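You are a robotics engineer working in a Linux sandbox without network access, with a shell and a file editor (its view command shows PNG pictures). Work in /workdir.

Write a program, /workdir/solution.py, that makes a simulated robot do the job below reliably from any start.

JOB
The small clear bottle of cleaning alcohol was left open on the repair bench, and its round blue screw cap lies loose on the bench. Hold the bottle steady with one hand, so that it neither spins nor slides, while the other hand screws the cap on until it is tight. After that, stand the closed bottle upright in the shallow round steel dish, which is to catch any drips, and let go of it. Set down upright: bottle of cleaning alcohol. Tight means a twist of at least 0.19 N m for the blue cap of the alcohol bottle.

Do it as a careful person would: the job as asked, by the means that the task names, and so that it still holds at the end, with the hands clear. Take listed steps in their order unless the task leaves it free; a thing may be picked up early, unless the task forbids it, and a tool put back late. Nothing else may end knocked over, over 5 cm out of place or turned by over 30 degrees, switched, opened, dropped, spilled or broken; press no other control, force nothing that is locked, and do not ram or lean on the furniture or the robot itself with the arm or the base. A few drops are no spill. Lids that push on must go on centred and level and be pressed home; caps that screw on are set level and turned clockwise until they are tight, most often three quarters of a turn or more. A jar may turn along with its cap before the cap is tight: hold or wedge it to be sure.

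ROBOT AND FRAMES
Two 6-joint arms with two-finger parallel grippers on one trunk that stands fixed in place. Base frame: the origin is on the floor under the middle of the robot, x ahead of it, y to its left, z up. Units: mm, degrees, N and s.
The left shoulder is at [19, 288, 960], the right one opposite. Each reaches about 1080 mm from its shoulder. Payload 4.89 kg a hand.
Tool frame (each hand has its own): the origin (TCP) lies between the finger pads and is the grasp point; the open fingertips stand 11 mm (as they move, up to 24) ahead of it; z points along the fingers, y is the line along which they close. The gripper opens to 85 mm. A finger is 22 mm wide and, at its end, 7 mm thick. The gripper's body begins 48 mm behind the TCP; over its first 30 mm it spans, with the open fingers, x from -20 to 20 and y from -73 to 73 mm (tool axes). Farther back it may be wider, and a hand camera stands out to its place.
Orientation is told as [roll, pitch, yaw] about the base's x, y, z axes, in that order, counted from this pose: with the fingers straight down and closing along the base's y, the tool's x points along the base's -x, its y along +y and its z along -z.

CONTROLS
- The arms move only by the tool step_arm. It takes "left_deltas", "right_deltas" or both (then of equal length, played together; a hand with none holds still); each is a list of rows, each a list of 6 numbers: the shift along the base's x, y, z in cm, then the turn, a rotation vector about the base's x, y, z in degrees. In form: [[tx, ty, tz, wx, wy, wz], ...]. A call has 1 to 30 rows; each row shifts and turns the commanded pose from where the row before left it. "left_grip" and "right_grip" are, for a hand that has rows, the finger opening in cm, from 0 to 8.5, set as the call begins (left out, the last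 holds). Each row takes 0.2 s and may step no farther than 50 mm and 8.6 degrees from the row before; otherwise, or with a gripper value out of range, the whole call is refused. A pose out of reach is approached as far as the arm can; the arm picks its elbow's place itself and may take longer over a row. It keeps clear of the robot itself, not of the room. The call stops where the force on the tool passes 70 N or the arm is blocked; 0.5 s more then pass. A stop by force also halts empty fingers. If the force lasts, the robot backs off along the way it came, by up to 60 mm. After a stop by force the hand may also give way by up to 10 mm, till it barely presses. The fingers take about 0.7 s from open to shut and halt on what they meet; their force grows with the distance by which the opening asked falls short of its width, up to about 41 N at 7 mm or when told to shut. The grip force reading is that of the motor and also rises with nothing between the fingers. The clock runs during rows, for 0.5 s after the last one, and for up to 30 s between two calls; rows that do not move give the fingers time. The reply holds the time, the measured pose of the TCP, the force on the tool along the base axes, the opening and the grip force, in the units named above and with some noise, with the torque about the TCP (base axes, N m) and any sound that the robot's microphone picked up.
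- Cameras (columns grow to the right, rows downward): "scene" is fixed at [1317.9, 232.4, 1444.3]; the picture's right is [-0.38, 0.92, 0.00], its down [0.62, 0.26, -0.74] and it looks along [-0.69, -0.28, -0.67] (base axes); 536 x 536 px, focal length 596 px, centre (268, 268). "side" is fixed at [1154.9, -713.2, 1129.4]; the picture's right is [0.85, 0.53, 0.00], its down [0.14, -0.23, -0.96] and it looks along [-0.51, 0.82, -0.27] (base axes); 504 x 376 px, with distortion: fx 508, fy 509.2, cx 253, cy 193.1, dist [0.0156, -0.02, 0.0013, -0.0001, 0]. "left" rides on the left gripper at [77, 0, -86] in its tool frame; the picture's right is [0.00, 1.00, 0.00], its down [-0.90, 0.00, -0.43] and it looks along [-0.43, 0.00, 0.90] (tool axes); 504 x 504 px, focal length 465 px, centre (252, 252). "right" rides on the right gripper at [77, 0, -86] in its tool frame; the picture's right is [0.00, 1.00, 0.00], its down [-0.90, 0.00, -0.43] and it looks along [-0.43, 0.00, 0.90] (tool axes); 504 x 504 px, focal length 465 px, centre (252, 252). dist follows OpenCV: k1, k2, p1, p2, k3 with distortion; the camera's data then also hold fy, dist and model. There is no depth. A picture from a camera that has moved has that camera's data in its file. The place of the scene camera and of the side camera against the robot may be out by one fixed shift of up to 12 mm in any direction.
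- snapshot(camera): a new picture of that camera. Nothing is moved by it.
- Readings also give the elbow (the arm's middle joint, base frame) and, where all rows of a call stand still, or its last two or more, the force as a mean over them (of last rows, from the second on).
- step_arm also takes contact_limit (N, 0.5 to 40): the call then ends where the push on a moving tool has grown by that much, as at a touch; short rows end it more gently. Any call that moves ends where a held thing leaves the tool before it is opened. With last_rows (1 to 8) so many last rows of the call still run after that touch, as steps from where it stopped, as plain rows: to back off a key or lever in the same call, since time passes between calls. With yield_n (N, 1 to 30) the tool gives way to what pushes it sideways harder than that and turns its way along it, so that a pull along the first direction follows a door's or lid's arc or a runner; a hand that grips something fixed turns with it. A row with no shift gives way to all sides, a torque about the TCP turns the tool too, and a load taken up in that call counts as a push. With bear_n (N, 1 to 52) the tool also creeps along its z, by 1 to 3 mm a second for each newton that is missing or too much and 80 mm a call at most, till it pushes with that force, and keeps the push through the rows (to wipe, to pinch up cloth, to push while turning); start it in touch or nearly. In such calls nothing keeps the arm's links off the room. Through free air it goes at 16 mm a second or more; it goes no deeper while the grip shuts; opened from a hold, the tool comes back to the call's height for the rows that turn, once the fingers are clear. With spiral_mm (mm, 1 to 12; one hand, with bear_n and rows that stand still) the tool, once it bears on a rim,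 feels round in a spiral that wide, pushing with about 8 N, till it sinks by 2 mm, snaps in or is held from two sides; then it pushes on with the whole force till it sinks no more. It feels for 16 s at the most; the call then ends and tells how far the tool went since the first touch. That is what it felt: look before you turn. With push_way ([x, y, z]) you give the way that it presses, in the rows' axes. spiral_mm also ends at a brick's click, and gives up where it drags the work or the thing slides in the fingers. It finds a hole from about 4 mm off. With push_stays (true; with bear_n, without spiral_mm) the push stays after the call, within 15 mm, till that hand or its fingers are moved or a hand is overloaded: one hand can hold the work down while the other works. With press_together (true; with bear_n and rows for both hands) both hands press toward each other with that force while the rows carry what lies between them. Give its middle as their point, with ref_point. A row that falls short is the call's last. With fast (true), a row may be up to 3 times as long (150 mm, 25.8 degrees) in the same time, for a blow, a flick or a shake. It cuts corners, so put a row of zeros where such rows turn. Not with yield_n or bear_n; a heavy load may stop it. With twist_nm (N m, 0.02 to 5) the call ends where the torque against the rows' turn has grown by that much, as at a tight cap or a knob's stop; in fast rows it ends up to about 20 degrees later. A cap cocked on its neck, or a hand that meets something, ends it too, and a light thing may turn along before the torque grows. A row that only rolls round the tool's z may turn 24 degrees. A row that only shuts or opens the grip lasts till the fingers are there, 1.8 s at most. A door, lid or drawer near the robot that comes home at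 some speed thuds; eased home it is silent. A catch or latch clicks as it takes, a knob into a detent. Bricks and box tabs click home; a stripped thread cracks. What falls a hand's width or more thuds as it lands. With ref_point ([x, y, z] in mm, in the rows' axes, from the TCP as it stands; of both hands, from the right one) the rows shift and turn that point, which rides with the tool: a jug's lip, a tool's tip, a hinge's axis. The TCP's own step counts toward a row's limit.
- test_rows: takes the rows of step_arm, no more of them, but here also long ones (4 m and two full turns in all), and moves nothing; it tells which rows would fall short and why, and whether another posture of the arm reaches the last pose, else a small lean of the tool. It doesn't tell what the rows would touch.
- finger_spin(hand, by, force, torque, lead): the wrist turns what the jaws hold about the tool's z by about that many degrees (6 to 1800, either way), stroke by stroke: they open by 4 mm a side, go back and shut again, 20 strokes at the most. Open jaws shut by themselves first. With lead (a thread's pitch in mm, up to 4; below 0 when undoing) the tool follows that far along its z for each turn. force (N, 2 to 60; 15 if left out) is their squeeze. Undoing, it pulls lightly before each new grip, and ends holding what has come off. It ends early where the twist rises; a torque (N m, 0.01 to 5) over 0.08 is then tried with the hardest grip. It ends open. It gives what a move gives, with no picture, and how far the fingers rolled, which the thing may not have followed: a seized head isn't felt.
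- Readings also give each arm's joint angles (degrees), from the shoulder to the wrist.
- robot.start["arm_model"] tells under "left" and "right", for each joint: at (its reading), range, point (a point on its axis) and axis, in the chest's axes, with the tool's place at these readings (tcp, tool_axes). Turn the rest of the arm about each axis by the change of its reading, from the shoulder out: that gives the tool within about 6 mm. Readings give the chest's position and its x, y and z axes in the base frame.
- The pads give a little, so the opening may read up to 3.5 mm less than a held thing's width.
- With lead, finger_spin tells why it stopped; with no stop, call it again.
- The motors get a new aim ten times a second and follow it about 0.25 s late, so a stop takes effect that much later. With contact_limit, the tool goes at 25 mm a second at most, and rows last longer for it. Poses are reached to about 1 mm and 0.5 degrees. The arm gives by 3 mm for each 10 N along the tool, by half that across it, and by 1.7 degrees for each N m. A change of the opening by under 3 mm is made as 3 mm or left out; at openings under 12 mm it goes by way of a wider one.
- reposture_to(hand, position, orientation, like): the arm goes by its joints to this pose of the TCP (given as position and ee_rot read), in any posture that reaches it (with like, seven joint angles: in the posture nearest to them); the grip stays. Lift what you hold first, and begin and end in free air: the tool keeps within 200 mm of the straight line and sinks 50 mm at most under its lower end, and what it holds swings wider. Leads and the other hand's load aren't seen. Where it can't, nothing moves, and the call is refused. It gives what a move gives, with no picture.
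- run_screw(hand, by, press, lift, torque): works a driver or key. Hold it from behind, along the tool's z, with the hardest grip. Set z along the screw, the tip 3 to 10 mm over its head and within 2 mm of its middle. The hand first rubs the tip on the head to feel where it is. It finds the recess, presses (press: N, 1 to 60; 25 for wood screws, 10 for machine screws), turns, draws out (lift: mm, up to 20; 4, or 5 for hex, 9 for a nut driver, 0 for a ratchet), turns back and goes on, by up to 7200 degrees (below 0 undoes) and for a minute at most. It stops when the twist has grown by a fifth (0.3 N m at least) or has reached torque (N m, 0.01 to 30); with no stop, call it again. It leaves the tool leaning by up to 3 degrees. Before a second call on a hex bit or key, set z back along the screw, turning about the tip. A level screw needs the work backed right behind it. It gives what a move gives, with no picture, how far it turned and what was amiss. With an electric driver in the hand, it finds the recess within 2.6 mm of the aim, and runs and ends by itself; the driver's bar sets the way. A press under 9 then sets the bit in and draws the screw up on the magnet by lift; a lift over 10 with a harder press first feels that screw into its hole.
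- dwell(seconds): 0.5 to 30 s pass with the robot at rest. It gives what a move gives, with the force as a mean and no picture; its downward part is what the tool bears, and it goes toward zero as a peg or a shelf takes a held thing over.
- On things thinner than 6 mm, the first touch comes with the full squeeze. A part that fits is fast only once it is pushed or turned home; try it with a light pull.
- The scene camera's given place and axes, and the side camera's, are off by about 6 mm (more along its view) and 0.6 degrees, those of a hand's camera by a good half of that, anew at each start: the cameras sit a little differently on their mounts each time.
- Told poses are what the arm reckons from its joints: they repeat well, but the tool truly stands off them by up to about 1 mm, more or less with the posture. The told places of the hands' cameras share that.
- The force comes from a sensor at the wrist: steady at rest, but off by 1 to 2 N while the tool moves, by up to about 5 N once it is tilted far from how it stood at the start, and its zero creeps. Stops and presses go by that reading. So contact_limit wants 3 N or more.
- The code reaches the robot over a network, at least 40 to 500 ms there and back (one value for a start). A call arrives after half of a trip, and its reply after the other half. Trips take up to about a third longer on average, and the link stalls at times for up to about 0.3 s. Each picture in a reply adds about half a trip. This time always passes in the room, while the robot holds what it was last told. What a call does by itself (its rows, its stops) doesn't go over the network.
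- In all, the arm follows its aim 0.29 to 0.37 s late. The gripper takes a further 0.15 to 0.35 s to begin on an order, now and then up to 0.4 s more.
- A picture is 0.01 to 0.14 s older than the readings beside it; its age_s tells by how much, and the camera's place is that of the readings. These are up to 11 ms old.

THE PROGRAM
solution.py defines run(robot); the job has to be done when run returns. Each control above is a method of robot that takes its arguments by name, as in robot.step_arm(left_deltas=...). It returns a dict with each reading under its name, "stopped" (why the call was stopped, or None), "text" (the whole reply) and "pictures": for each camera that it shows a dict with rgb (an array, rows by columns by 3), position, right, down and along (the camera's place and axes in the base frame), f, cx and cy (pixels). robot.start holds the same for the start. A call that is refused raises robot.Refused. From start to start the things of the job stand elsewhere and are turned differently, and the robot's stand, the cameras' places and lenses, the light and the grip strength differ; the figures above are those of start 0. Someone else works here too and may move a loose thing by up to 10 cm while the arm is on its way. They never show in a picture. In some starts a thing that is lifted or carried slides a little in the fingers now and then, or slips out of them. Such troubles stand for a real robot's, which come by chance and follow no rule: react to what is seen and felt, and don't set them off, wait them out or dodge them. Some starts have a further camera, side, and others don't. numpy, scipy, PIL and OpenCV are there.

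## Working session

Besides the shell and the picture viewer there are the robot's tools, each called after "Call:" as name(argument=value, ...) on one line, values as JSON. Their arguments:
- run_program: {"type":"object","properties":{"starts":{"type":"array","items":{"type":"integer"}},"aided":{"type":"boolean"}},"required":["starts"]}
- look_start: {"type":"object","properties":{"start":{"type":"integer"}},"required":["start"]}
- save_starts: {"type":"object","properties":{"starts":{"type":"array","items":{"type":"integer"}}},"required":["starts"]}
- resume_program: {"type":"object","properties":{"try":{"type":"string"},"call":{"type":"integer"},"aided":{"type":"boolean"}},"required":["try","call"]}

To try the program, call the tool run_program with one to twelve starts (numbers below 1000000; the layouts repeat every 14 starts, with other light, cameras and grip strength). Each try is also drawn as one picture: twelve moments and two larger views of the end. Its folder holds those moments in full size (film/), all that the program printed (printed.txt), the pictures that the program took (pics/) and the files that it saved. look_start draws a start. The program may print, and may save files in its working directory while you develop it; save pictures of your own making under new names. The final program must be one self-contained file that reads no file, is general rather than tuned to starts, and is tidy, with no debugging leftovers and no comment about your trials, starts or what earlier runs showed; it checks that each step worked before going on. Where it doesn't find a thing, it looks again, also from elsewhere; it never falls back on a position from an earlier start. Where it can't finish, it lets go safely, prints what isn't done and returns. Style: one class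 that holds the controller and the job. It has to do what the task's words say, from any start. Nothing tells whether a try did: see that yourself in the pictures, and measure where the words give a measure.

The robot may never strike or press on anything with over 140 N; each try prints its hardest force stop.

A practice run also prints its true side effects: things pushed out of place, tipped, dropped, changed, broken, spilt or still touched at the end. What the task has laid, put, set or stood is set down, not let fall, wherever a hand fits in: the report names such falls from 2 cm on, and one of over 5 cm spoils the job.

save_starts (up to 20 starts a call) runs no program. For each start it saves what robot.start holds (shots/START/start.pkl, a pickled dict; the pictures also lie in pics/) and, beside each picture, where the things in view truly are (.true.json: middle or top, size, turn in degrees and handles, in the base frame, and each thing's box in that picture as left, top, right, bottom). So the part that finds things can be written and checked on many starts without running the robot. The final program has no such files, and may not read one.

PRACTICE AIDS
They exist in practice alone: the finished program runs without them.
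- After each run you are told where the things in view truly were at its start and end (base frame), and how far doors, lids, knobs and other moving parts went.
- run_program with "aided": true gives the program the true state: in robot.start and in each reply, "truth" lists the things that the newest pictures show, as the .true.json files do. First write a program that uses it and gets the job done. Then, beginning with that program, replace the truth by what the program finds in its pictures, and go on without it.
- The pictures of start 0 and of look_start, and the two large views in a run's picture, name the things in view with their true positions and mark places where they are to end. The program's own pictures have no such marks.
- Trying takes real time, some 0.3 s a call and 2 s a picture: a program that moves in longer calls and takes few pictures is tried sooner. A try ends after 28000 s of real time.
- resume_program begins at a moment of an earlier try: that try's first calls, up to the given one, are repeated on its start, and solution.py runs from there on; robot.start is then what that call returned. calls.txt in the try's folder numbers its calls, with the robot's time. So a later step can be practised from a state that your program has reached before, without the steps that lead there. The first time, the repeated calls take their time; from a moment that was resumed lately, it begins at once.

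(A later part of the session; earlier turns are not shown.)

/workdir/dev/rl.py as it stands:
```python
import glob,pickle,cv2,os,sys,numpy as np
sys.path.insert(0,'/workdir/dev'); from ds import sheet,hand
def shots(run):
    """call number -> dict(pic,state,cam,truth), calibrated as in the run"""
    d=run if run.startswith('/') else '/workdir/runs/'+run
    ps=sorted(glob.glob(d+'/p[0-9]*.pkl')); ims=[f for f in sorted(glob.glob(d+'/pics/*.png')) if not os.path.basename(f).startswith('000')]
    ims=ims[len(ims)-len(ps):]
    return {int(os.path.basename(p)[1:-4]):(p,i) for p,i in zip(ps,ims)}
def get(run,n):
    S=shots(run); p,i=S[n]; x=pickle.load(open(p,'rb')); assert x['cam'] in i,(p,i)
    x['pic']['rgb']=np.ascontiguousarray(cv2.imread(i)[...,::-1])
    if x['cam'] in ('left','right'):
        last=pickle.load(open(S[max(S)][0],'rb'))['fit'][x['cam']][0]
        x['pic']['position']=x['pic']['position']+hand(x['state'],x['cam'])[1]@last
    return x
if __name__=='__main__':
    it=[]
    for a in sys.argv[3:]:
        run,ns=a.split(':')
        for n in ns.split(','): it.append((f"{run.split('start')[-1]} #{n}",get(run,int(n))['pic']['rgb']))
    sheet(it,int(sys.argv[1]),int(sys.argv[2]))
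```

```bash
cd /workdir/dev; python3 rl.py 4 330 020_start3:51,56,58,62; sed -n '/DROP/,$p' ../runs/020_start3/log.txt | grep  "sight(right, cap" | sed -n 7,14p | cut -c1-170;  sed -n '/DROP/,$p' ../runs/020_start9/log.txt | sed -n '/> stand_in_dish/,$p' | awk '/> carry/,/< set_bottle_down/' | grep -v "sight(right, dish" | cut -c1-150 | sed 's/blu.*//' | head -75
```

```text
    . sight(right, cap, [671.  -45.  755.7]) = ([671.8 -45.8 761.4], [-0.1  0.4  0.9])  #65  0.62 0.62 0.73 0.73 0.73 0.73 0.65
    . sight(right, cap, [670.9 -43.3 760.8]) = None  #67  0.32 0.18 0.58 0.45 0.36 0.45 0.58
    . sight(right, cap, [670.9 -43.3 760.8]) = ([670.  -47.3 754.8], [0.  0.3 1. ])  #71  0.79 0.79 0.93 0.93 0.93 0.93 0.89
    . sight(right, cap, [670.2 -45.7 754.6]) = ([670.3 -48.4 756. ], [0.  0.4 0.9])  #74  0.64 0.64 0.71 0.64 0.70 0.71 0.63
    . sight(right, cap, [670.5 -45.9 755.5]) = None  #76  0.30 0.18 0.59 0.48 0.48 0.48 0.59
    . sight(right, cap, [670.5 -45.9 755.5]) = ([670.1 -46.6 755.8], [0.  0.2 1. ])  #80  0.81 0.81 0.94 0.95 0.95 0.94 0.90
    . sight(right, cap, [670.2 -45.1 755.6]) = ([669.9 -44.6 765. ], [-0.   0.4  0.9])  #83  0.63 0.63 0.71 0.71 0.60 0.71 0.64
    . sight(right, cap, [669.8 -41.8 764.4]) = None  #85  0.31 0.21 0.60 0.48 0.36 0.36 0.60
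  > carry t=188.7
     121 t=191.8 l [769.4, 85.7, 848.3] [0.6, 78.9, 109.3] w 46.8 29.6 F [-1.5, 0.1, 0.6] Tz 0.15 
     truth bot[771, 80, 845]/0 ste[934, 191, 772]/0 
   . fit_close(left, cap, [770.7  81.9 883.8], 12.0) = ([771.5  81.  884. ], [ 0. -0.  1.])  #122  0.88
     truth bot[771, 80, 845]/0 ste[934, 191, 772]/0 
     124 t=198.1 l [864.1, 117.8, 855.2] [4.3, 79.7, 159.1] w 33.2 30.2 F [-6.8, -3.8, 15.1] Tz -0.04 
     truth bot[870, 113, 812]/6 ste[934, 191, 772]/0 
   . fit_close(left, cap, [867.7 116.1 890.7], 12.0) = None  #125  0.25
     truth bot[870, 113, 812]/6 ste[934, 191, 772]/0 
   . fit_close(left, cap, [867.7 116.1 870.7], 12.0) = ([873.3 115.2 850.6], [0.1 0.  1. ])  #126  0.90
     truth bot[870, 113, 812]/6 ste[934, 191, 772]/0 
  < carry() = None
  > set_bottle_down t=198.1
     128 t=202.7 l [865.2, 118.3, 857.2] [3.3, 79.9, 158.3] w 29.6 29.5 F [-3.3, -1.1, 4.4] Tz 0.04 stopped in row 3 (left hand): the force on the too
     129 t=204.9 l [865.3, 118.6, 857.3] [3.6, 79.9, 158.7] w 85.2 0.1 F [-2.0, 0.6, 0.6] Tz 0.06 
     130 t=207.0 l [810.5, 144.9, 860.0] [-0.1, 79.1, 155.0] w 85.2 0.2 F [-1.5, 0.3, 1.1] Tz 0.06 
     131 t=208.4 l [750.5, 172.3, 884.6] [-0.1, 79.1, 155.0] w 85.2 0.1 F [-2.0, -0.2, 1.4] Tz 0.15 
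  < set_bottle_down() = None
  > carry t=226.7
     146 t=230.9 l [864.1, 118.5, 848.6] [0.1, 79.1, 159.5] w 46.8 29.7 F [-2.1, 0.4, -0.6] Tz 0.05 
     truth bot[874, 115, 820]/1 ste[934, 191, 772]/0 
   . fit_close(left, cap, [867.8 117.1 884.1], 12.0) = None  #147  0.26
     truth bot[874, 115, 820]/1 ste[934, 191, 772]/0 
   . fit_close(left, cap, [867.8 117.1 864.1], 12.0) = ([873.5 115.1 858.7], [ 0. -0.  1.])  #148  0.91
     truth bot[874, 115, 820]/1 ste[934, 191, 772]/0 
  < carry() = None
  > set_bottle_down t=230.9
     150 t=236.2 l [864.3, 118.3, 839.0] [0.3, 79.1, 159.7] w 46.8 29.9 F [-1.8, 0.2, 1.7] Tz 0.09 stopped in row 6 (left hand): the force on the tool
     151 t=238.6 l [864.3, 118.3, 839.0] [0.3, 79.2, 159.7] w 85.2 0.1 F [-1.8, 0.4, 1.3] Tz 0.07 
     152 t=240.7 l [808.3, 139.2, 843.9] [0.3, 79.2, 159.7] w 85.2 0.0 F [-1.2, -0.1, 0.7] Tz 0.09 
     153 t=242.2 l [747.2, 162.1, 869.0] [0.3, 79.1, 159.7] w 85.2 0.1 F [-1.4, 0.4, 0.8] Tz 0.04 
  < set_bottle_down() = None
  > carry t=260.5
     168 t=264.8 l [870.1, 117.8, 849.0] [0.2, 79.0, 159.9] w 46.8 29.1 F [-1.4, 0.4, 0.0] Tz 0.03 
     truth bot[877, 116, 829]/0 ste[934, 191, 772]/0 
   . fit_close(left, cap, [873.9 116.4 884.5], 12.0) = ([876.  116.1 867.5], [ 0. -0.  1.])  #169  0.90
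     truth bot[877, 116, 829]/0 ste[934, 191, 772]/0 
  < carry() = None
  > set_bottle_down t=264.8
     171 t=269.4 l [870.5, 118.0, 830.2] [0.4, 79.0, 160.0] w 46.8 29.0 F [-1.4, 0.4, 1.3] Tz 0.06 stopped in row 9 (left hand): the force on the tool
     172 t=271.2 l [870.5, 118.0, 830.3] [0.3, 79.0, 160.0] w 85.2 0.1 F [-1.9, 0.8, 1.1] Tz 0.01 
     173 t=273.2 l [813.3, 139.0, 834.9] [0.3, 79.0, 160.0] w 85.2 0.1 F [-1.5, 0.4, 0.8] Tz 0.03 
     174 t=274.8 l [753.0, 161.5, 859.7] [0.4, 79.0, 160.0] w 85.2 0.1 F [-1.5, 0.2, 0.7] Tz 0.06 
  < set_bottle_down() = None
  > carry t=296.4
     189 t=301.5 l [873.5, 118.4, 856.2] [-1.2, 79.6, 158.0] w 31.2 29.2 F [-4.1, 2.5, 13.6] Tz 0.04 
     truth bot[897, 110, 813]/14 ste[934, 191, 772]/0 
   . fit_close(left, cap, [877.2 117.  891.7], 12.0) = None  #190  0.30
     truth bot[897, 110, 813]/14 ste[934, 191, 772]/0 
   . fit_close(left, cap, [877.2 117.  871.7], 12.0) = ([905.4 106.8 851.3], [ 0.2 -0.1  1. ])  #191  0.90
     truth bot[897, 110, 813]/14 ste[934, 191, 772]/0 
  < carry() = None
  > set_bottle_down t=301.5
     193 t=306.4 l [873.7, 118.8, 856.7] [-0.3, 79.4, 158.7] w 30.4 27.9 F [-2.5, 0.8, 3.1] Tz 0.05 stopped in row 2 (left hand): the force on the too
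     194 t=308.8 l [873.4, 118.9, 856.3] [-0.4, 79.5, 158.8] w 85.2 0.0 F [-1.9, 0.6, 1.5] Tz 0.03 
     195 t=310.9 l [817.4, 140.1, 861.2] [-1.0, 79.0, 158.2] w 85.2 0.0 F [-1.7, 0.3, 1.0] Tz 0.05 
     196 t=312.4 l [755.6, 163.0, 885.4] [-1.0, 79.0, 158.2] w 85.2 0.1 F [-1.7, 0.1, 1.1] Tz 0.09 
  < set_bottle_down() = None
  > carry t=329.9
     211 t=334.2 l [880.6, 117.2, 848.1] [1.3, 79.1, 160.8] w 46.8 29.6 F [-2.0, 0.4, -0.7] Tz 0.04 
     truth bot[885, 115, 845]/0 ste[934, 191, 772]/0 
   . fit_close(left, cap, [884.3 115.8 883.6], 12.0) = ([884.8 115.9 883.8], [0. 0. 1.])  #212  0.89
     truth bot[885, 115, 845]/0 ste[934, 191, 772]/0 
     214 t=339.8 l [928.9, 190.5, 848.1] [-0.4, 79.1, 164.5] w 46.8 29.6 F [-1.9, 0.0, 0.0] Tz 0.09 
     truth bot[934, 189, 845]/0 ste[934, 191, 772]/0 
   . fit_close(left, cap, [932.8 189.5 883.6], 12.0) = ([933.3 189.4 884. ], [ 0. -0.  1.])  #215  0.89
     truth bot[934, 189, 845]/0 ste[934, 191, 772]/0 
  < carry() = None
  > set_bottle_down t=339.8
     217 t=345.1 l [929.4, 190.5, 817.4] [-0.2, 79.1, 164.6] w 46.8 29.6 F [-1.3, 0.6, 2.1] Tz 0.0 stopped in row 13 (left hand): the force on the too
     218 t=347.0 l [929.4, 190.5, 817.4] [-0.2, 79.1, 164.6] w 84.8 0.1 F [-1.8, 0.3, 1.3] Tz 0.05 
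     219 t=349.1 l [870.9, 206.2, 821.9] [-0.2, 79.1, 164.6] w 84.8 0.1 F [-1.4, 0.3, 1.4] Tz 0.03 
     220 t=350.7 l [808.1, 222.9, 847.3] [-0.2, 79.1, 164.7] w 84.8 0.0 F [-1.8, 0.6, 0.7] Tz 0.0 
  < set_bottle_down() = None
```

View /workdir/dev/t.png

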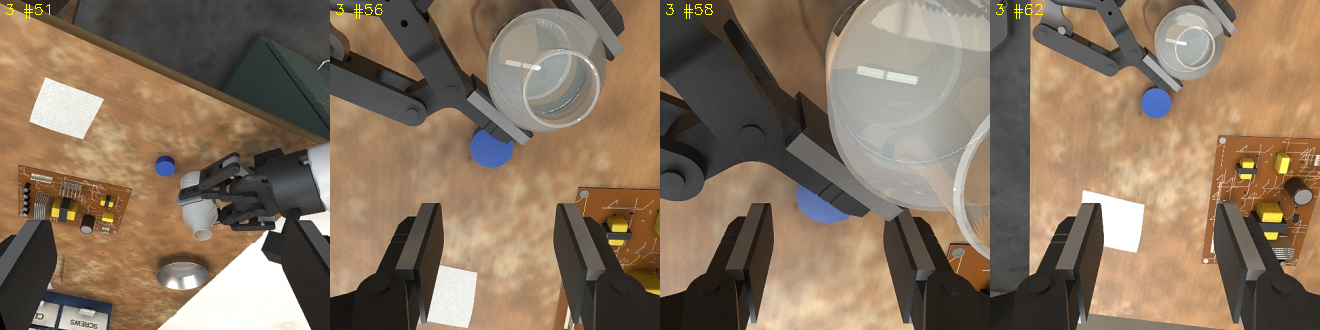

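```bash
cd /workdir/src; ls; cat build.sh; cat head.py; cat ctrl.py
```

```text
build.sh
ctrl.py
ctrl_v1.bak
devtail.py
final.py
head.py
inj1.py
inj2.py
inj3.py
inj4.py
inj5.py
inj6.py
inj7.py
vision.py
#!/bin/bash
cd /workdir/src; cat head.py vision.py ctrl.py > final.py
if [ "$1" = final ]; then cp final.py ../solution.py; else cat final.py devtail.py $2 > ../solution.py; fi
python3 -m pyflakes final.py 2>/dev/null; python3 -c "import ast;ast.parse(open('/workdir/solution.py').read())"
"""Screws the blue cap onto the alcohol bottle and stands the closed bottle in the steel dish.

The left hand holds the bottle from the side; the right hand sets and turns the cap from above.
Things are found by fitting their outlines to the edges in the pictures. Units: mm, degrees, N, N m.
"""
import itertools

import cv2
import numpy as np
from scipy.spatial.transform import Rotation

UP = np.array([0.0, 0.0, 1.0])
LEVEL = np.array([1.0, 1.0, 0.0])
FINGERS_DOWN = np.diag([-1.0, 1.0, -1.0])

# Axes spread evenly along a golden-angle spiral, from upright to past level.
ATTITUDES = np.array([(np.sqrt(1 - z * z) * np.cos(2.39996 * i), np.sqrt(1 - z * z) * np.sin(2.39996 * i), z)
                      for i, z in enumerate(np.linspace(1, -0.3, 500))])

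# Round things: (radius, height) profile from the foot up, inner rings that show from above, least edge match.
BODY = [(21.5, 0.0), (24.0, 2.8), (24.0, 69.3), (12.0, 88.5)]
CAP_ON = [(12.0, 89.4), (14.0, 89.5), (14.0, 102.2)]
OPEN_BOTTLE = {"name": "bottle", "profile": BODY + [(12.0, 100.0)], "rings": [], "match": 0.53}
CLOSED_BOTTLE = {"name": "bottle", "profile": BODY + CAP_ON, "rings": [], "cap_at": 89.5, "match": 0.5}
CAP = {"name": "cap", "profile": [(14.0, 0.0), (14.0, 12.7)], "rings": [], "cap_at": 0.0, "match": 0.68}
DISH = {"name": "dish", "profile": [(39.5, 0.0), (52.2, 21.5)], "rings": [(38.5, 0.5)], "footless": True, "match": 0.47}

# The same at the fingers, which hide some of them.
OPEN_TOP = {"profile": [(22.2, 72.4), BODY[-1], (12.0, 100.0)], "rings": [(10.9, 100.0)], "footless": True,
            "match": 0.42}
CLOSED_TOP = {**CLOSED_BOTTLE, "profile": [(24.0, 62.0)] + BODY[2:] + CAP_ON, "footless": True, "match": 0.42}
CLOSE_CAP = {**CAP, "match": 0.5}

# Straight edges of an open finger's pad, as (x, y, z) ends in the tool frame.
PAD_EDGES = [((-7.0, 42.5, 11.0), (7.0, 42.5, 11.0)), ((-11.0, 42.5, 7.0), (-11.0, 42.5, -12.0)),
             ((11.0, 43.9, 7.0), (11.0, 43.9, -12.0)), ((11.0, 48.9, 7.0), (11.0, 48.9, -10.0)),
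             ((10.0, 43.5, 8.9), (10.0, 48.4, 8.9))]

# Balls (x, y, z, radius) that cover a half-open hand, the bottle and the dish.
HAND_BALLS = np.array([(0, side * y, z, r) for side in (-1, 1) for y, z, r in
                       ((26, 14, 11), (27, -6, 12), (41, -28, 17), (48, -50, 18), (50, -72, 20))]
                      + [(0, 0, -72, 25), (0, 0, -105, 44), (0, 0, -145, 44), (0, 0, -195, 48), (0, 0, -245, 62),
                         (-36, 0, -102, 26), (55, 0, -112, 20), (85, 0, -101, 22)], float)
BOTTLE_BALLS = np.array([(0, 0, 12, 26), (0, 0, 38, 26), (0, 0, 64, 26), (0, 0, 92, 15)], float)
DISH_BALLS = np.array([(40 * np.cos(a), 40 * np.sin(a), 13, 15) for a in np.radians(range(0, 360, 30))])

NECK_TOP = 100.0        # heights over the bottle's foot: its mouth,
CAP_SEATED = 92.2       # the rim of a cap that is set on,
CAP_TIGHT = 89.5        # the rim of a tight cap,
BOTTLE_GRIP = 54.0      # and the left hand's grip
CAP_GRIP = 24.5         # the right TCP over the rim of the cap that it holds
CAP_MIDDLE = 6.35       # over its rim
CAP_OPENING = 45.0
TIPPING = (-35, 55)     # the right hand's leans for giving the cap a quarter turn
CAP_WIDTH = 29.0        # openings that the grippers read on the cap
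BOTTLE_WIDTH = 47.0     # and on the bottle
DISH_FLOOR = 4.0
CARRY_HEIGHT = 35.0     # the carried bottle's foot over the bench
BESIDE_DISH = 82.0      # the bottle's middle from the dish's, with room between them
CLEAR_HEIGHT = 215.0    # the right TCP over the bench, where its fingers clear the left hand
LOOKOUT_Z = 1040.0
WRIST = 237.0           # behind the TCP
WRIST_REACH = 800.0     # of the left wrist from its arm's base, with the hand level
DOWN_REACH = 884.0      # of the right TCP from its arm's base, with the fingers down
TWIST_AIM = 0.30        # well over the 0.19 that counts as tight
TWIST_ENOUGH = 0.23     # where the fingers slip on the cap before that




def direction(heading):
    return np.array([np.cos(np.radians(heading)), np.sin(np.radians(heading)), 0.0])


def heading_of(way):
    return float(np.degrees(np.arctan2(way[1], way[0])))


def level_distance(a, b):
    return float(np.linalg.norm((a - b) * LEVEL))


def lean(axis):
    return float(np.degrees(np.arccos(np.clip(axis[2], -1.0, 1.0))))


def upright(cap_axis):
    return lean(cap_axis) < 30


def side_axes(heading, dip=11.0):
    """Tool axes for fingers that point along heading and a little down, with the camera on top."""
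    return Rotation.from_euler("xyz", [0, dip - 90, heading], degrees=True).as_matrix() @ np.diag([1.0, -1.0, -1.0])


def down_axes(yaw, pitch=0.0):
    return Rotation.from_euler("xyz", [0, pitch, yaw], degrees=True).as_matrix() @ FINGERS_DOWN


def grip_point(foot, heading):
    """Where the left TCP holds a bottle that stands at foot."""
    return foot + BOTTLE_GRIP * UP - 4.0 * direction(heading)


def cap_place(rim, axis):
    """Where the rim of an upright cap would be that has the same middle."""
    return rim + CAP_MIDDLE * (axis - UP)


def placed(balls, origin, axes=np.eye(3)):
    return np.c_[origin + balls[:, :3] @ axes.T, balls[:, 3]]


def gap(balls, others):
    apart = np.linalg.norm(balls[:, None, :3] - others[:, :3], axis=2)
    return float((apart - balls[:, 3:] - others[:, 3]).min())


class BottleCapper:
    """The controller and the job. A step that cannot be done raises RuntimeError."""

    def __init__(self, robot):
        self.robot = robot
        self.state = dict(robot.start)
        self.fixed_cameras = [name for name in ("scene", "side") if name in robot.start["pictures"]]
        self.arm_base = {hand: (robot.start["chest position"] + np.array(model["point"][0])) * LEVEL
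                         for hand, model in robot.start["arm_model"].items()}
        self.camera_fit = {hand: (np.zeros(3), 0.0) for hand in self.arm_base}
        self.bench = self.bottle = self.cap = self.dish = None
        self.cap_axis = UP
        self.cap_home = None    # where the cap first lay: a free spot for setting it down
        self.righting = False   # whether the cap has been put there to be turned the right way up
        self.bad_footing = []
        self.closed = False

    # Moving

    def call(self, control, **arguments):
        reply = getattr(self.robot, control)(**arguments)
        self.state.update(reply)
        return reply

    def position(self, hand):
        return np.array(self.state[hand + "_position"], float)

    def axes(self, hand):
        return Rotation.from_euler("xyz", self.state[hand + "_ee_rot"], degrees=True).as_matrix() @ FINGERS_DOWN

    def heading(self):
        """Where the left fingers point."""
        return heading_of(self.axes("left")[:, 2])

    def yaw(self):
        """The right hand's turn about the vertical, counted through the wrist's whole range."""
        joints = self.state["right_joint angles"]
        return joints[0] - joints[6]

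    def holds(self, hand, width=None):
        """Whether the fingers squeeze something, or something of this width."""
        opening = self.state[hand + "_gripper_width"]
        return self.state[hand + "_gripper_force"] > 8 and (opening > 10 if width is None else abs(opening - width) < 3)

    def step(self, hand, rows, **options):
        """Plays the rows and a resting one; returns why they were stopped, or None."""
        rows = [[float(value) for value in row] for row in rows] + [[0.0] * 6]
        for first in range(0, len(rows), 30):
            stop = self.call("step_arm", **{hand + "_deltas": rows[first:first + 30]}, **options)["stopped"]
            if stop:
                return stop
        return None

    def move(self, hand, position, axes=None, stride=35.0, **options):
        """Goes straight to a pose; tells whether it got there without a stop."""
        shift = position - self.position(hand)
        turn = np.zeros(3) if axes is None else Rotation.from_matrix(axes @ self.axes(hand).T).as_rotvec(degrees=True)
        count = int(np.ceil(max(np.linalg.norm(shift) / stride, np.linalg.norm(turn) / 8, 1)))
        stop = self.step(hand, [np.r_[shift / 10, turn] / count] * count, **options)
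        return not stop and np.linalg.norm(position - self.position(hand)) < 4

    def rise(self, hand, height):
        """Goes straight up to at least this height over the bench."""
        for _ in range(2):
            missing = self.bench + height - self.position(hand)[2]
            if missing > 3:
                self.move(hand, self.position(hand) + missing * UP)

    def touch_down(self, hand, distance):
        """Lowers the hand gently by up to distance; tells whether it met something."""
        count = int(np.ceil(max(distance, 3.0) / 3))
        return bool(self.step(hand, [[0, 0, -0.3, 0, 0, 0]] * count, contact_limit=4))

    def roll(self, yaw):
        """Turns the right hand about the vertical; tells whether it got there without a stop."""
        turn = yaw - self.yaw()
        count = int(np.ceil(abs(turn) / 20))
        stop = self.step("right", [[0, 0, 0, 0, 0, turn / count]] * count) if abs(turn) > 1 else None
        return not stop and abs(yaw - self.yaw()) < 5

    def grip(self, hand, opening):
        if opening == 0 or abs(self.state[hand + "_gripper_width"] - opening) > 2:
            self.step(hand, [[0] * 6], **{hand + "_grip": opening / 10})

    def within_reach(self, point):
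        """The point, drawn in towards the right arm's base as far as needed."""
        out = (point - self.arm_base["right"]) * LEVEL
        return point - unit(out) * max(np.linalg.norm(out) - DOWN_REACH, 0.0)

    def hover(self, place, yaw):
        """Takes the right hand over a place, passing above the left hand."""
        self.rise("right", CLEAR_HEIGHT)
        self.move("right", self.within_reach(np.r_[place[:2], self.bench + CLEAR_HEIGHT]), down_axes(self.yaw()))
        return self.roll(yaw)

    def watch(self, place, heading):
        """Aims the right hand's camera at a place on the bench, from high up and from the side."""
        position = self.within_reach(np.r_[(place - 195 * direction(heading))[:2], LOOKOUT_Z])
        if self.bench is not None:
            self.rise("right", CLEAR_HEIGHT)
        if abs(self.yaw() - heading) > 60:
            self.roll(heading)
        if np.linalg.norm(position - self.position("right")) > 30 or abs(self.yaw() - heading) > 10:
            self.move("right", position, down_axes(heading, -15))

    # Looking

    def look(self, camera):
        """A new picture; a hand's camera is put right by what it shows of its own open fingers."""
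        pic = dict(self.call("snapshot", camera=camera)["pictures"][camera])
        if camera in self.camera_fit:
            if self.camera_fit[camera][1] < 0.7 and self.state[camera + "_gripper_width"] > 84:
                fit = camera_shift(pic, self.position(camera), self.axes(camera))
                if fit[1] > max(self.camera_fit[camera][1], 0.5):
                    self.camera_fit[camera] = fit
            pic["position"] = pic["position"] + self.axes(camera) @ self.camera_fit[camera][0]
        return pic

    def sight(self, camera, shape, near=None):
        """Foot and axis of a thing on the bench in a new picture, near the given place or elsewhere; else None."""
        pic = self.look(camera)
        fits = find_by_cap(pic, shape, near) if "cap_at" in shape else find_standing(pic, shape, self.bench, near)
        for match, foot, axis in sorted(fits, key=lambda fit: -fit[0]):
            doubt = max(0.1 * np.linalg.norm(foot - pic["position"]), 40.0)
            on_bench = in_work_area(foot) and (self.bench is None or abs(foot[2] - self.bench) < doubt)
            least = 0.45 if camera in self.fixed_cameras else shape["match"]
            if shape is DISH and near is not None and level_distance(foot, near) < 12:
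                least = 0.36  # the hand and the bottle may hide much of it
            if match > least and on_bench and right_colours(pic, shape, foot, axis):
                return orient_cap(pic, foot, axis) if shape is CAP else (foot, axis)
        return None

    def search(self, shape, last=None):
        """Looks with the hands' cameras: at its last place, where the fixed cameras see it, all over the bench."""
        for camera in ("left", "right") if shape is OPEN_BOTTLE else ("right", "left"):
            seen = self.sight(camera, shape, last)
            if seen:
                return seen
        hints = [self.sight(camera, shape) for camera in self.fixed_cameras]
        places = [] if last is None else [last]
        places += [hint[0] for hint in hints if hint]
        places += [np.array([x, y, 0.0]) for x, y in ((680, -120), (900, -120), (950, 120), (700, 120), (550, 0))]
        for heading, place in itertools.product((35, 80), places):
            self.watch(place, heading)
            seen = self.sight("right", shape)
            if seen:
                return seen
        raise RuntimeError(f"the {shape['name']} is nowhere to be seen on the bench")

    def fit_close(self, camera, shape, foot, spread=7.0):
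        """Foot and axis of a thing that is expected at the fingers, or None if it isn't there."""
        pic = self.look(camera)
        lean_ways = () if shape is OPEN_TOP else (direction(self.heading()), direction(self.heading() + 90))
        match, foot, axis = locate(pic, shape, foot, spread, spread, UP, lean_ways)
        return (foot, axis) if match > shape["match"] and right_colours(pic, shape, foot, axis) else None

    def survey(self):
        """Turns the left hand level, and finds the things and the height of the bench."""
        orientation = Rotation.from_matrix(side_axes(-28, 20) @ FINGERS_DOWN.T).as_euler("xyz", degrees=True)
        self.call("reposture_to", hand="left", position=[540, 220, LOOKOUT_Z - 20], orientation=orientation.tolist(),
                  like=[15, 30, 0, 100, 30, -80, 0])
        self.watch(self.search(CAP)[0], 25)
        self.cap = self.cap_home = cap_place(*self.search(CAP))
        self.bench = self.cap[2]
        self.bottle = self.search(OPEN_BOTTLE)[0]
        self.bench = (self.cap[2] + self.bottle[2]) / 2
        self.dish = self.search(DISH)[0]

    # Planning

    def cap_yaw(self, foot, heading):
        """The right hand's best turn for working at the cap with the bottle held at foot, and the room it leaves."""
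        others = np.vstack([placed(HAND_BALLS, grip_point(foot, heading), side_axes(heading)),
                            placed(BOTTLE_BALLS, foot), placed(DISH_BALLS, self.dish), *self.bad_footing])
< truncated lines 312-397 >
...ttle[2]
        return True

    def regrip_bottle(self):
        """Lets the bottle stand free for a moment and grips it afresh."""
        self.grip("left", 85)
        if not self.grip_bottle(self.heading()):
            self.rise("left", BOTTLE_GRIP + 100)
            self.find_bottle()
            self.hold_bottle()

    def shift_bottle(self, place, heading):
        """Moves the open bottle a hair above the bench to a better place, stopping early if it slides in the grip."""
        start, turn = self.position("left"), heading - self.heading()
        shift = (grip_point(place, heading) - start) * LEVEL
        held = self.move("left", start + 4 * UP, stride=4.0)
        count = int(np.ceil(max(np.linalg.norm(shift) / 14, abs(turn) / 12)))
        for share in np.arange(1, count + 1) / count:
            axes = side_axes(heading - (1 - share) * turn)
            held = held and self.move("left", start + 4 * UP + share * shift, axes, stride=7.0)
            expected = self.position("left") - grip_point(np.zeros(3), self.heading())
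            seen = self.fit_close("left", OPEN_TOP, expected, 12.0)
            self.bottle = np.r_[(seen[0] if seen else expected)[:2], self.bench]
            if not (held and seen and level_distance(seen[0], expected) < 4):
                break
        if self.holds("left"):
            self.touch_down("left", 9)
        self.regrip_bottle()

    # The cap in the right hand

    def pick_cap(self):
        """Takes the cap off the bench, or does the next thing that this needs; tells whether it is held upright."""
        self.cap = cap_place(*self.search(CAP, self.cap))
        self.righting &= not upright(self.cap_axis) and level_distance(self.cap, self.cap_home) < 50
        place, heading = self.plan()
        if level_distance(place, self.bottle) > 1 or abs(heading - self.heading()) > 1:
            self.watch(self.cap, 25)
            self.shift_bottle(place, heading)
            return False
        self.righting &= self.cap_yaw(self.bottle, heading)[1] >= 3
        yaw, room = self.cap_yaw(self.bottle, heading)
        if room < 3:
            raise RuntimeError("there is no room for the hand round the cap")
        self.grip("right", CAP_OPENING)
        if self.approach_cap(yaw):
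            if self.righting and not upright(self.cap_axis):
                self.tip_cap(yaw)
            elif self.grip_cap(yaw) and upright(self.cap_axis):
                return True
        self.rise("right", CLEAR_HEIGHT)
        return False

    def approach_cap(self, yaw):
        """Comes down over the cap, looking again on the way; tells whether it lies where and how it was expected."""
        self.hover(self.cap, yaw)
        for height in (120, 50):
            self.move("right", self.cap + height * UP, down_axes(yaw))
            seen = self.sight("right", CAP, self.cap)
            if not seen or level_distance(cap_place(*seen), self.cap) > 10:
                return False
            self.cap = cap_place(*seen)
        expected, self.cap_axis = self.cap_axis, seen[1]
        return abs(expected @ self.cap_axis) > 0.95 and abs(lean(expected) - lean(self.cap_axis)) < 30

    def grip_cap(self, yaw):
        """Feels for the bench with the fingertips on either side of the cap, and shuts them just above it."""
        if not (self.move("right", self.cap + 42 * UP, down_axes(yaw)) and self.touch_down("right", 28)):
            return False
        if self.position("right")[2] > self.cap[2] + CAP_GRIP + 0.5:
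            self.bad_footing.append(placed(HAND_BALLS[[0, 5]], self.position("right"), self.axes("right")))
            return False
        self.move("right", self.position("right") + 3 * UP)
        self.grip("right", 0)
        if not self.holds("right", CAP_WIDTH):
            self.grip("right", CAP_OPENING)
        return self.holds("right")

    def tip_cap(self, yaw):
        """Gives the cap a quarter turn: the hand takes it leaning one way and sets it down leaning the other."""
        sense = -1 if self.cap_axis @ direction(yaw) > 0.5 else 1
        taking, leaving = (down_axes(yaw, pitch) for pitch in TIPPING[::sense])
        way = sense * direction(yaw)
        # The cap is taken so far to one side of the pads that it reaches below them after the turn.
        over = self.cap + 40 * UP - (8.0 if upright(-self.cap_axis) else 16.0) * way
        if (self.move("right", over + 50 * UP, taking) and self.move("right", over, taking)
                and self.touch_down("right", 36)):
            self.move("right", self.position("right") + 2.5 * UP)
            self.grip("right", 0)
            if self.move("right", over, stride=7.0) and self.move("right", over + 28 * way, leaving):
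                self.cap_axis = leaving @ taking.T @ self.cap_axis
            self.touch_down("right", 32)
            self.grip("right", CAP_OPENING)
        self.rise("right", 90)
        self.move("right", self.position("right") + 40 * UP, down_axes(yaw))

    def bring_cap(self):
        """Carries the cap over the bottle's mouth from the side, past the left camera; tells whether it got there."""
        heading = self.heading()
        over_mouth = self.bottle + (NECK_TOP + CAP_GRIP + 22) * UP
        lifted = np.r_[self.position("right")[:2], over_mouth[2]]
        behind = (over_mouth - lifted) @ direction(heading)
        yaw = heading + 180 * (self.yaw() > heading + 90)
        return (self.move("right", lifted, stride=25.0)
                and (behind < 10 or self.move("right", lifted + behind * direction(heading), stride=25.0))
                and self.roll(yaw) and self.move("right", over_mouth, down_axes(yaw), stride=25.0))

    def set_cap(self):
        """Lines the held cap up with the mouth by the left hand's camera, and sets it on level."""
        aim = self.bottle + (NECK_TOP + 6.5) * UP
        self.move("right", aim + CAP_GRIP * UP, stride=5.0, contact_limit=4)
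        rim = self.position("right") - CAP_GRIP * UP
        for _ in range(5):
            seen = self.holds("right", CAP_WIDTH) and self.fit_close("left", CLOSE_CAP, rim, 10.0)
            if not seen:
                return
            rim, axis = seen
            if level_distance(rim, aim) < 0.9 and lean(axis) < 2:
                break
            righting = Rotation.from_rotvec(np.cross(axis, UP) * (lean(axis) > 1.5))
            self.move("right", aim + righting.apply(self.position("right") - rim),
                      righting.as_matrix() @ self.axes("right"), stride=5.0)
            rim = aim
        if self.touch_down("right", rim[2] - self.bottle[2] - CAP_SEATED + 4):
            self.grip("right", CAP_OPENING)

    def put_cap_back(self):
        """Sets a cap that is in the hand down where it first lay, turned so that it can be righted if it needs that."""
        self.righting = not upright(self.cap_axis)
        self.cap, self.cap_axis = self.cap_home, -UP if self.righting else UP
        yaw = self.cap_yaw(self.bottle, self.heading())[0]
        self.hover(self.cap, yaw)
        self.move("right", self.cap + (CAP_GRIP + 20) * UP, down_axes(yaw))
        if self.holds("right"):
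            self.touch_down("right", 26)
        self.grip("right", CAP_OPENING)
        self.rise("right", CLEAR_HEIGHT)

    def grip_on_neck(self, rim, yaw):
        """Grips the cap on the bottle with the fingers centred round it; tells whether they hold it."""
        self.grip("right", CAP_OPENING)
        turned = self.roll(yaw) if level_distance(self.position("right"), rim) < 5 else self.hover(rim, yaw)
        seen = (turned and self.move("right", rim + CAP_GRIP * UP, down_axes(yaw))
                and self.fit_close("right", CLOSE_CAP, rim, 5.0))
        if not seen or not self.move("right", np.r_[seen[0][:2], rim[2] + CAP_GRIP]):
            return False
        self.grip("right", 0)
        if not self.holds("right", CAP_WIDTH):
            self.grip("right", CAP_OPENING)
        return self.holds("right")

    def twist(self):
        return self.call("dwell", seconds=0.5)["right_ft_torque"][2]

    def screw(self, rim):
        """Turns the cap clockwise, gripping anew where the wrist runs out; tells whether it got tight."""
        loose = rim[2] - self.bottle[2] > CAP_SEATED - 0.7
        for _ in range(4):
            rest = self.twist()
            if not self.grip_on_neck(rim, self.state["right_joint angles"][0] + 160):
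                return False
            start = self.yaw()
            if loose and self.step("right", [[0, 0, 0, 0, 0, -8]] * 29, bear_n=3, twist_nm=0.15):
                if start - self.yaw() < 120:  # it binds too early, so the thread is crossed: back it off
                    self.step("right", [[0, 0, 0, 0, 0, 8]] * int((start - self.yaw()) / 8 + 2), bear_n=3)
                    return False
            loose, twists = False, [0.0]
            while (self.holds("right") and self.holds("left", BOTTLE_WIDTH) and len(twists) < 70
                   and self.state["right_joint angles"][6] < 160
                   and twists[-1] < TWIST_AIM and min(twists[-6:]) < TWIST_ENOUGH):
                self.step("right", [[0, 0, 0, 0, 0, -2.5]] * 2 + [[0] * 6], bear_n=3)
                twists.append(self.state["right_ft_torque"][2] - rest)
            under_load = self.twist()
            self.grip("right", CAP_OPENING)
            if under_load - self.twist() > TWIST_ENOUGH:
                return True
        return False

    def close_bottle(self):
        """Goes on from wherever the cap is, on the bench, in the hand or on the neck, until it is tight."""
        tight = False
        for _ in range(24):
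            if self.holds("right"):
                self.put_cap_back()
            on_neck = self.fit_close("left", CLOSE_CAP, self.bottle + (CAP_SEATED + 2) * UP)
            if not on_neck:
                self.check_bottle()
                if self.pick_cap() and self.bring_cap():
                    self.set_cap()
                continue
            rim, axis = on_neck
            height = rim[2] - self.bottle[2]
            level = lean(axis) < 3.5 and height < CAP_SEATED + 1.5
            if tight and level and height < CAP_TIGHT + 1.5:
                self.closed = True
                return
            if level:
                tight = self.screw(rim)
                self.grip("right", CAP_OPENING)
                self.roll(self.heading())
            elif self.grip_on_neck(rim, self.heading()):
                self.set_cap()
        raise RuntimeError("the cap did not go on tight")

    def check_bottle(self):
        """Makes sure that the open bottle is still in the left hand, with its mouth where it is thought to be."""
        seen = self.holds("left", BOTTLE_WIDTH) and self.fit_close("left", OPEN_TOP, self.bottle)
        if not seen or np.linalg.norm(seen[0] - self.bottle) > 2:
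            self.rise("right", CLEAR_HEIGHT)
            self.regrip_bottle()

    # The bottle into the dish

    def held_foot(self):
        """The foot of the closed bottle in the left hand, however far it has slid down; None if it isn't held."""
        firm = self.position("left") - grip_point(np.zeros(3), self.heading())
        for slide in (0, 20, 40):
            seen = self.holds("left") and self.fit_close("left", CLOSE_CAP, firm + (CAP_TIGHT - slide) * UP, 12.0)
            if seen:
                return seen[0] - CAP_TIGHT * seen[1]
        return None

    def carry(self):
        """Takes the bottle over the dish, watching both; ends early where the bottle has to be gripped afresh.

        It crosses the rim sideways, so that the pads keep the bottle from tipping should it slide down onto the rim.
        """
        for _ in range(14):
            heading = heading_of(self.dish - self.arm_base["left"])
            bearing = (heading_of(self.bottle - self.dish) - heading + 180) % 360 - 180
            goal = self.dish + BESIDE_DISH * direction(heading + np.copysign(np.clip(abs(bearing), 70, 110), bearing))
            if level_distance(self.bottle, goal) < 12 or level_distance(self.bottle, self.dish) < BESIDE_DISH - 8:
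                goal = self.dish
            lift = (self.bench + CARRY_HEIGHT - self.bottle[2]) * UP
            share = 0.0 if lift[2] > 4 else min(100 / max(level_distance(self.bottle, goal), 1.0), 1.0)
            self.move("left", self.position("left") + lift + share * (goal - self.bottle) * LEVEL,
                      side_axes(share * heading + (1 - share) * self.heading()), stride=8.0)
            foot = self.held_foot()
            if foot is None:
                return
            self.bottle = foot
            self.dish = (self.sight("right", DISH, self.dish) or [self.dish])[0]
            apart = level_distance(foot, self.dish)
            slid = np.linalg.norm(grip_point(foot, self.heading()) - self.position("left")) > 12
            if apart < (12 if slid else 4) or (slid and apart > BESIDE_DISH - 8):
                return

    def set_bottle_down(self):
        """Lowers a held bottle until it stands, lets go and draws the hand back."""
        if self.holds("left"):
            self.touch_down("left", self.position("left")[2] - BOTTLE_GRIP - self.bench + 5)
        self.grip("left", 85)
        way = direction(self.heading())
        self.bottle = np.r_[(self.position("left") + 4 * way)[:2], self.bench + DISH_FLOOR / 2]
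        self.move("left", self.position("left") - 60 * way + 5 * UP, stride=15.0)
        self.move("left", self.position("left") - 65 * way + 25 * UP)

    def stand_in_dish(self):
        for _ in range(6):
            self.watch(self.dish, 55)
            self.dish = self.search(DISH, self.dish)[0]
            self.watch(self.dish, 55)
            self.carry()
            self.set_bottle_down()
            self.find_bottle()
            self.dish = (self.sight("right", DISH, self.dish) or self.search(DISH))[0]
            if level_distance(self.bottle, self.dish) < 15:
                return
            self.rise("left", BOTTLE_GRIP + 100)
            self.hold_bottle()
        raise RuntimeError("the bottle did not come to stand in the dish")

    # The job

    def let_go(self):
        """Sets down whatever the hands still hold, and takes them clear."""
        if self.holds("right"):
            self.put_cap_back()
        if self.bench is not None:
            self.rise("right", CLEAR_HEIGHT)
        if self.holds("left"):
            self.set_bottle_down()

    def run(self):
        try:
            self.survey()
            self.hold_bottle()
            self.close_bottle()
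            self.stand_in_dish()
            print("Done: the cap is tight and the bottle stands in the dish.")
        except (RuntimeError, self.robot.Refused) as trouble:
            undone = "the bottle is not in the dish" if self.closed else "the bottle is neither closed nor in the dish"
            print(f"Not done: {undone} ({trouble}).")
            self.let_go()


def run(robot):
    BottleCapper(robot).run()
```

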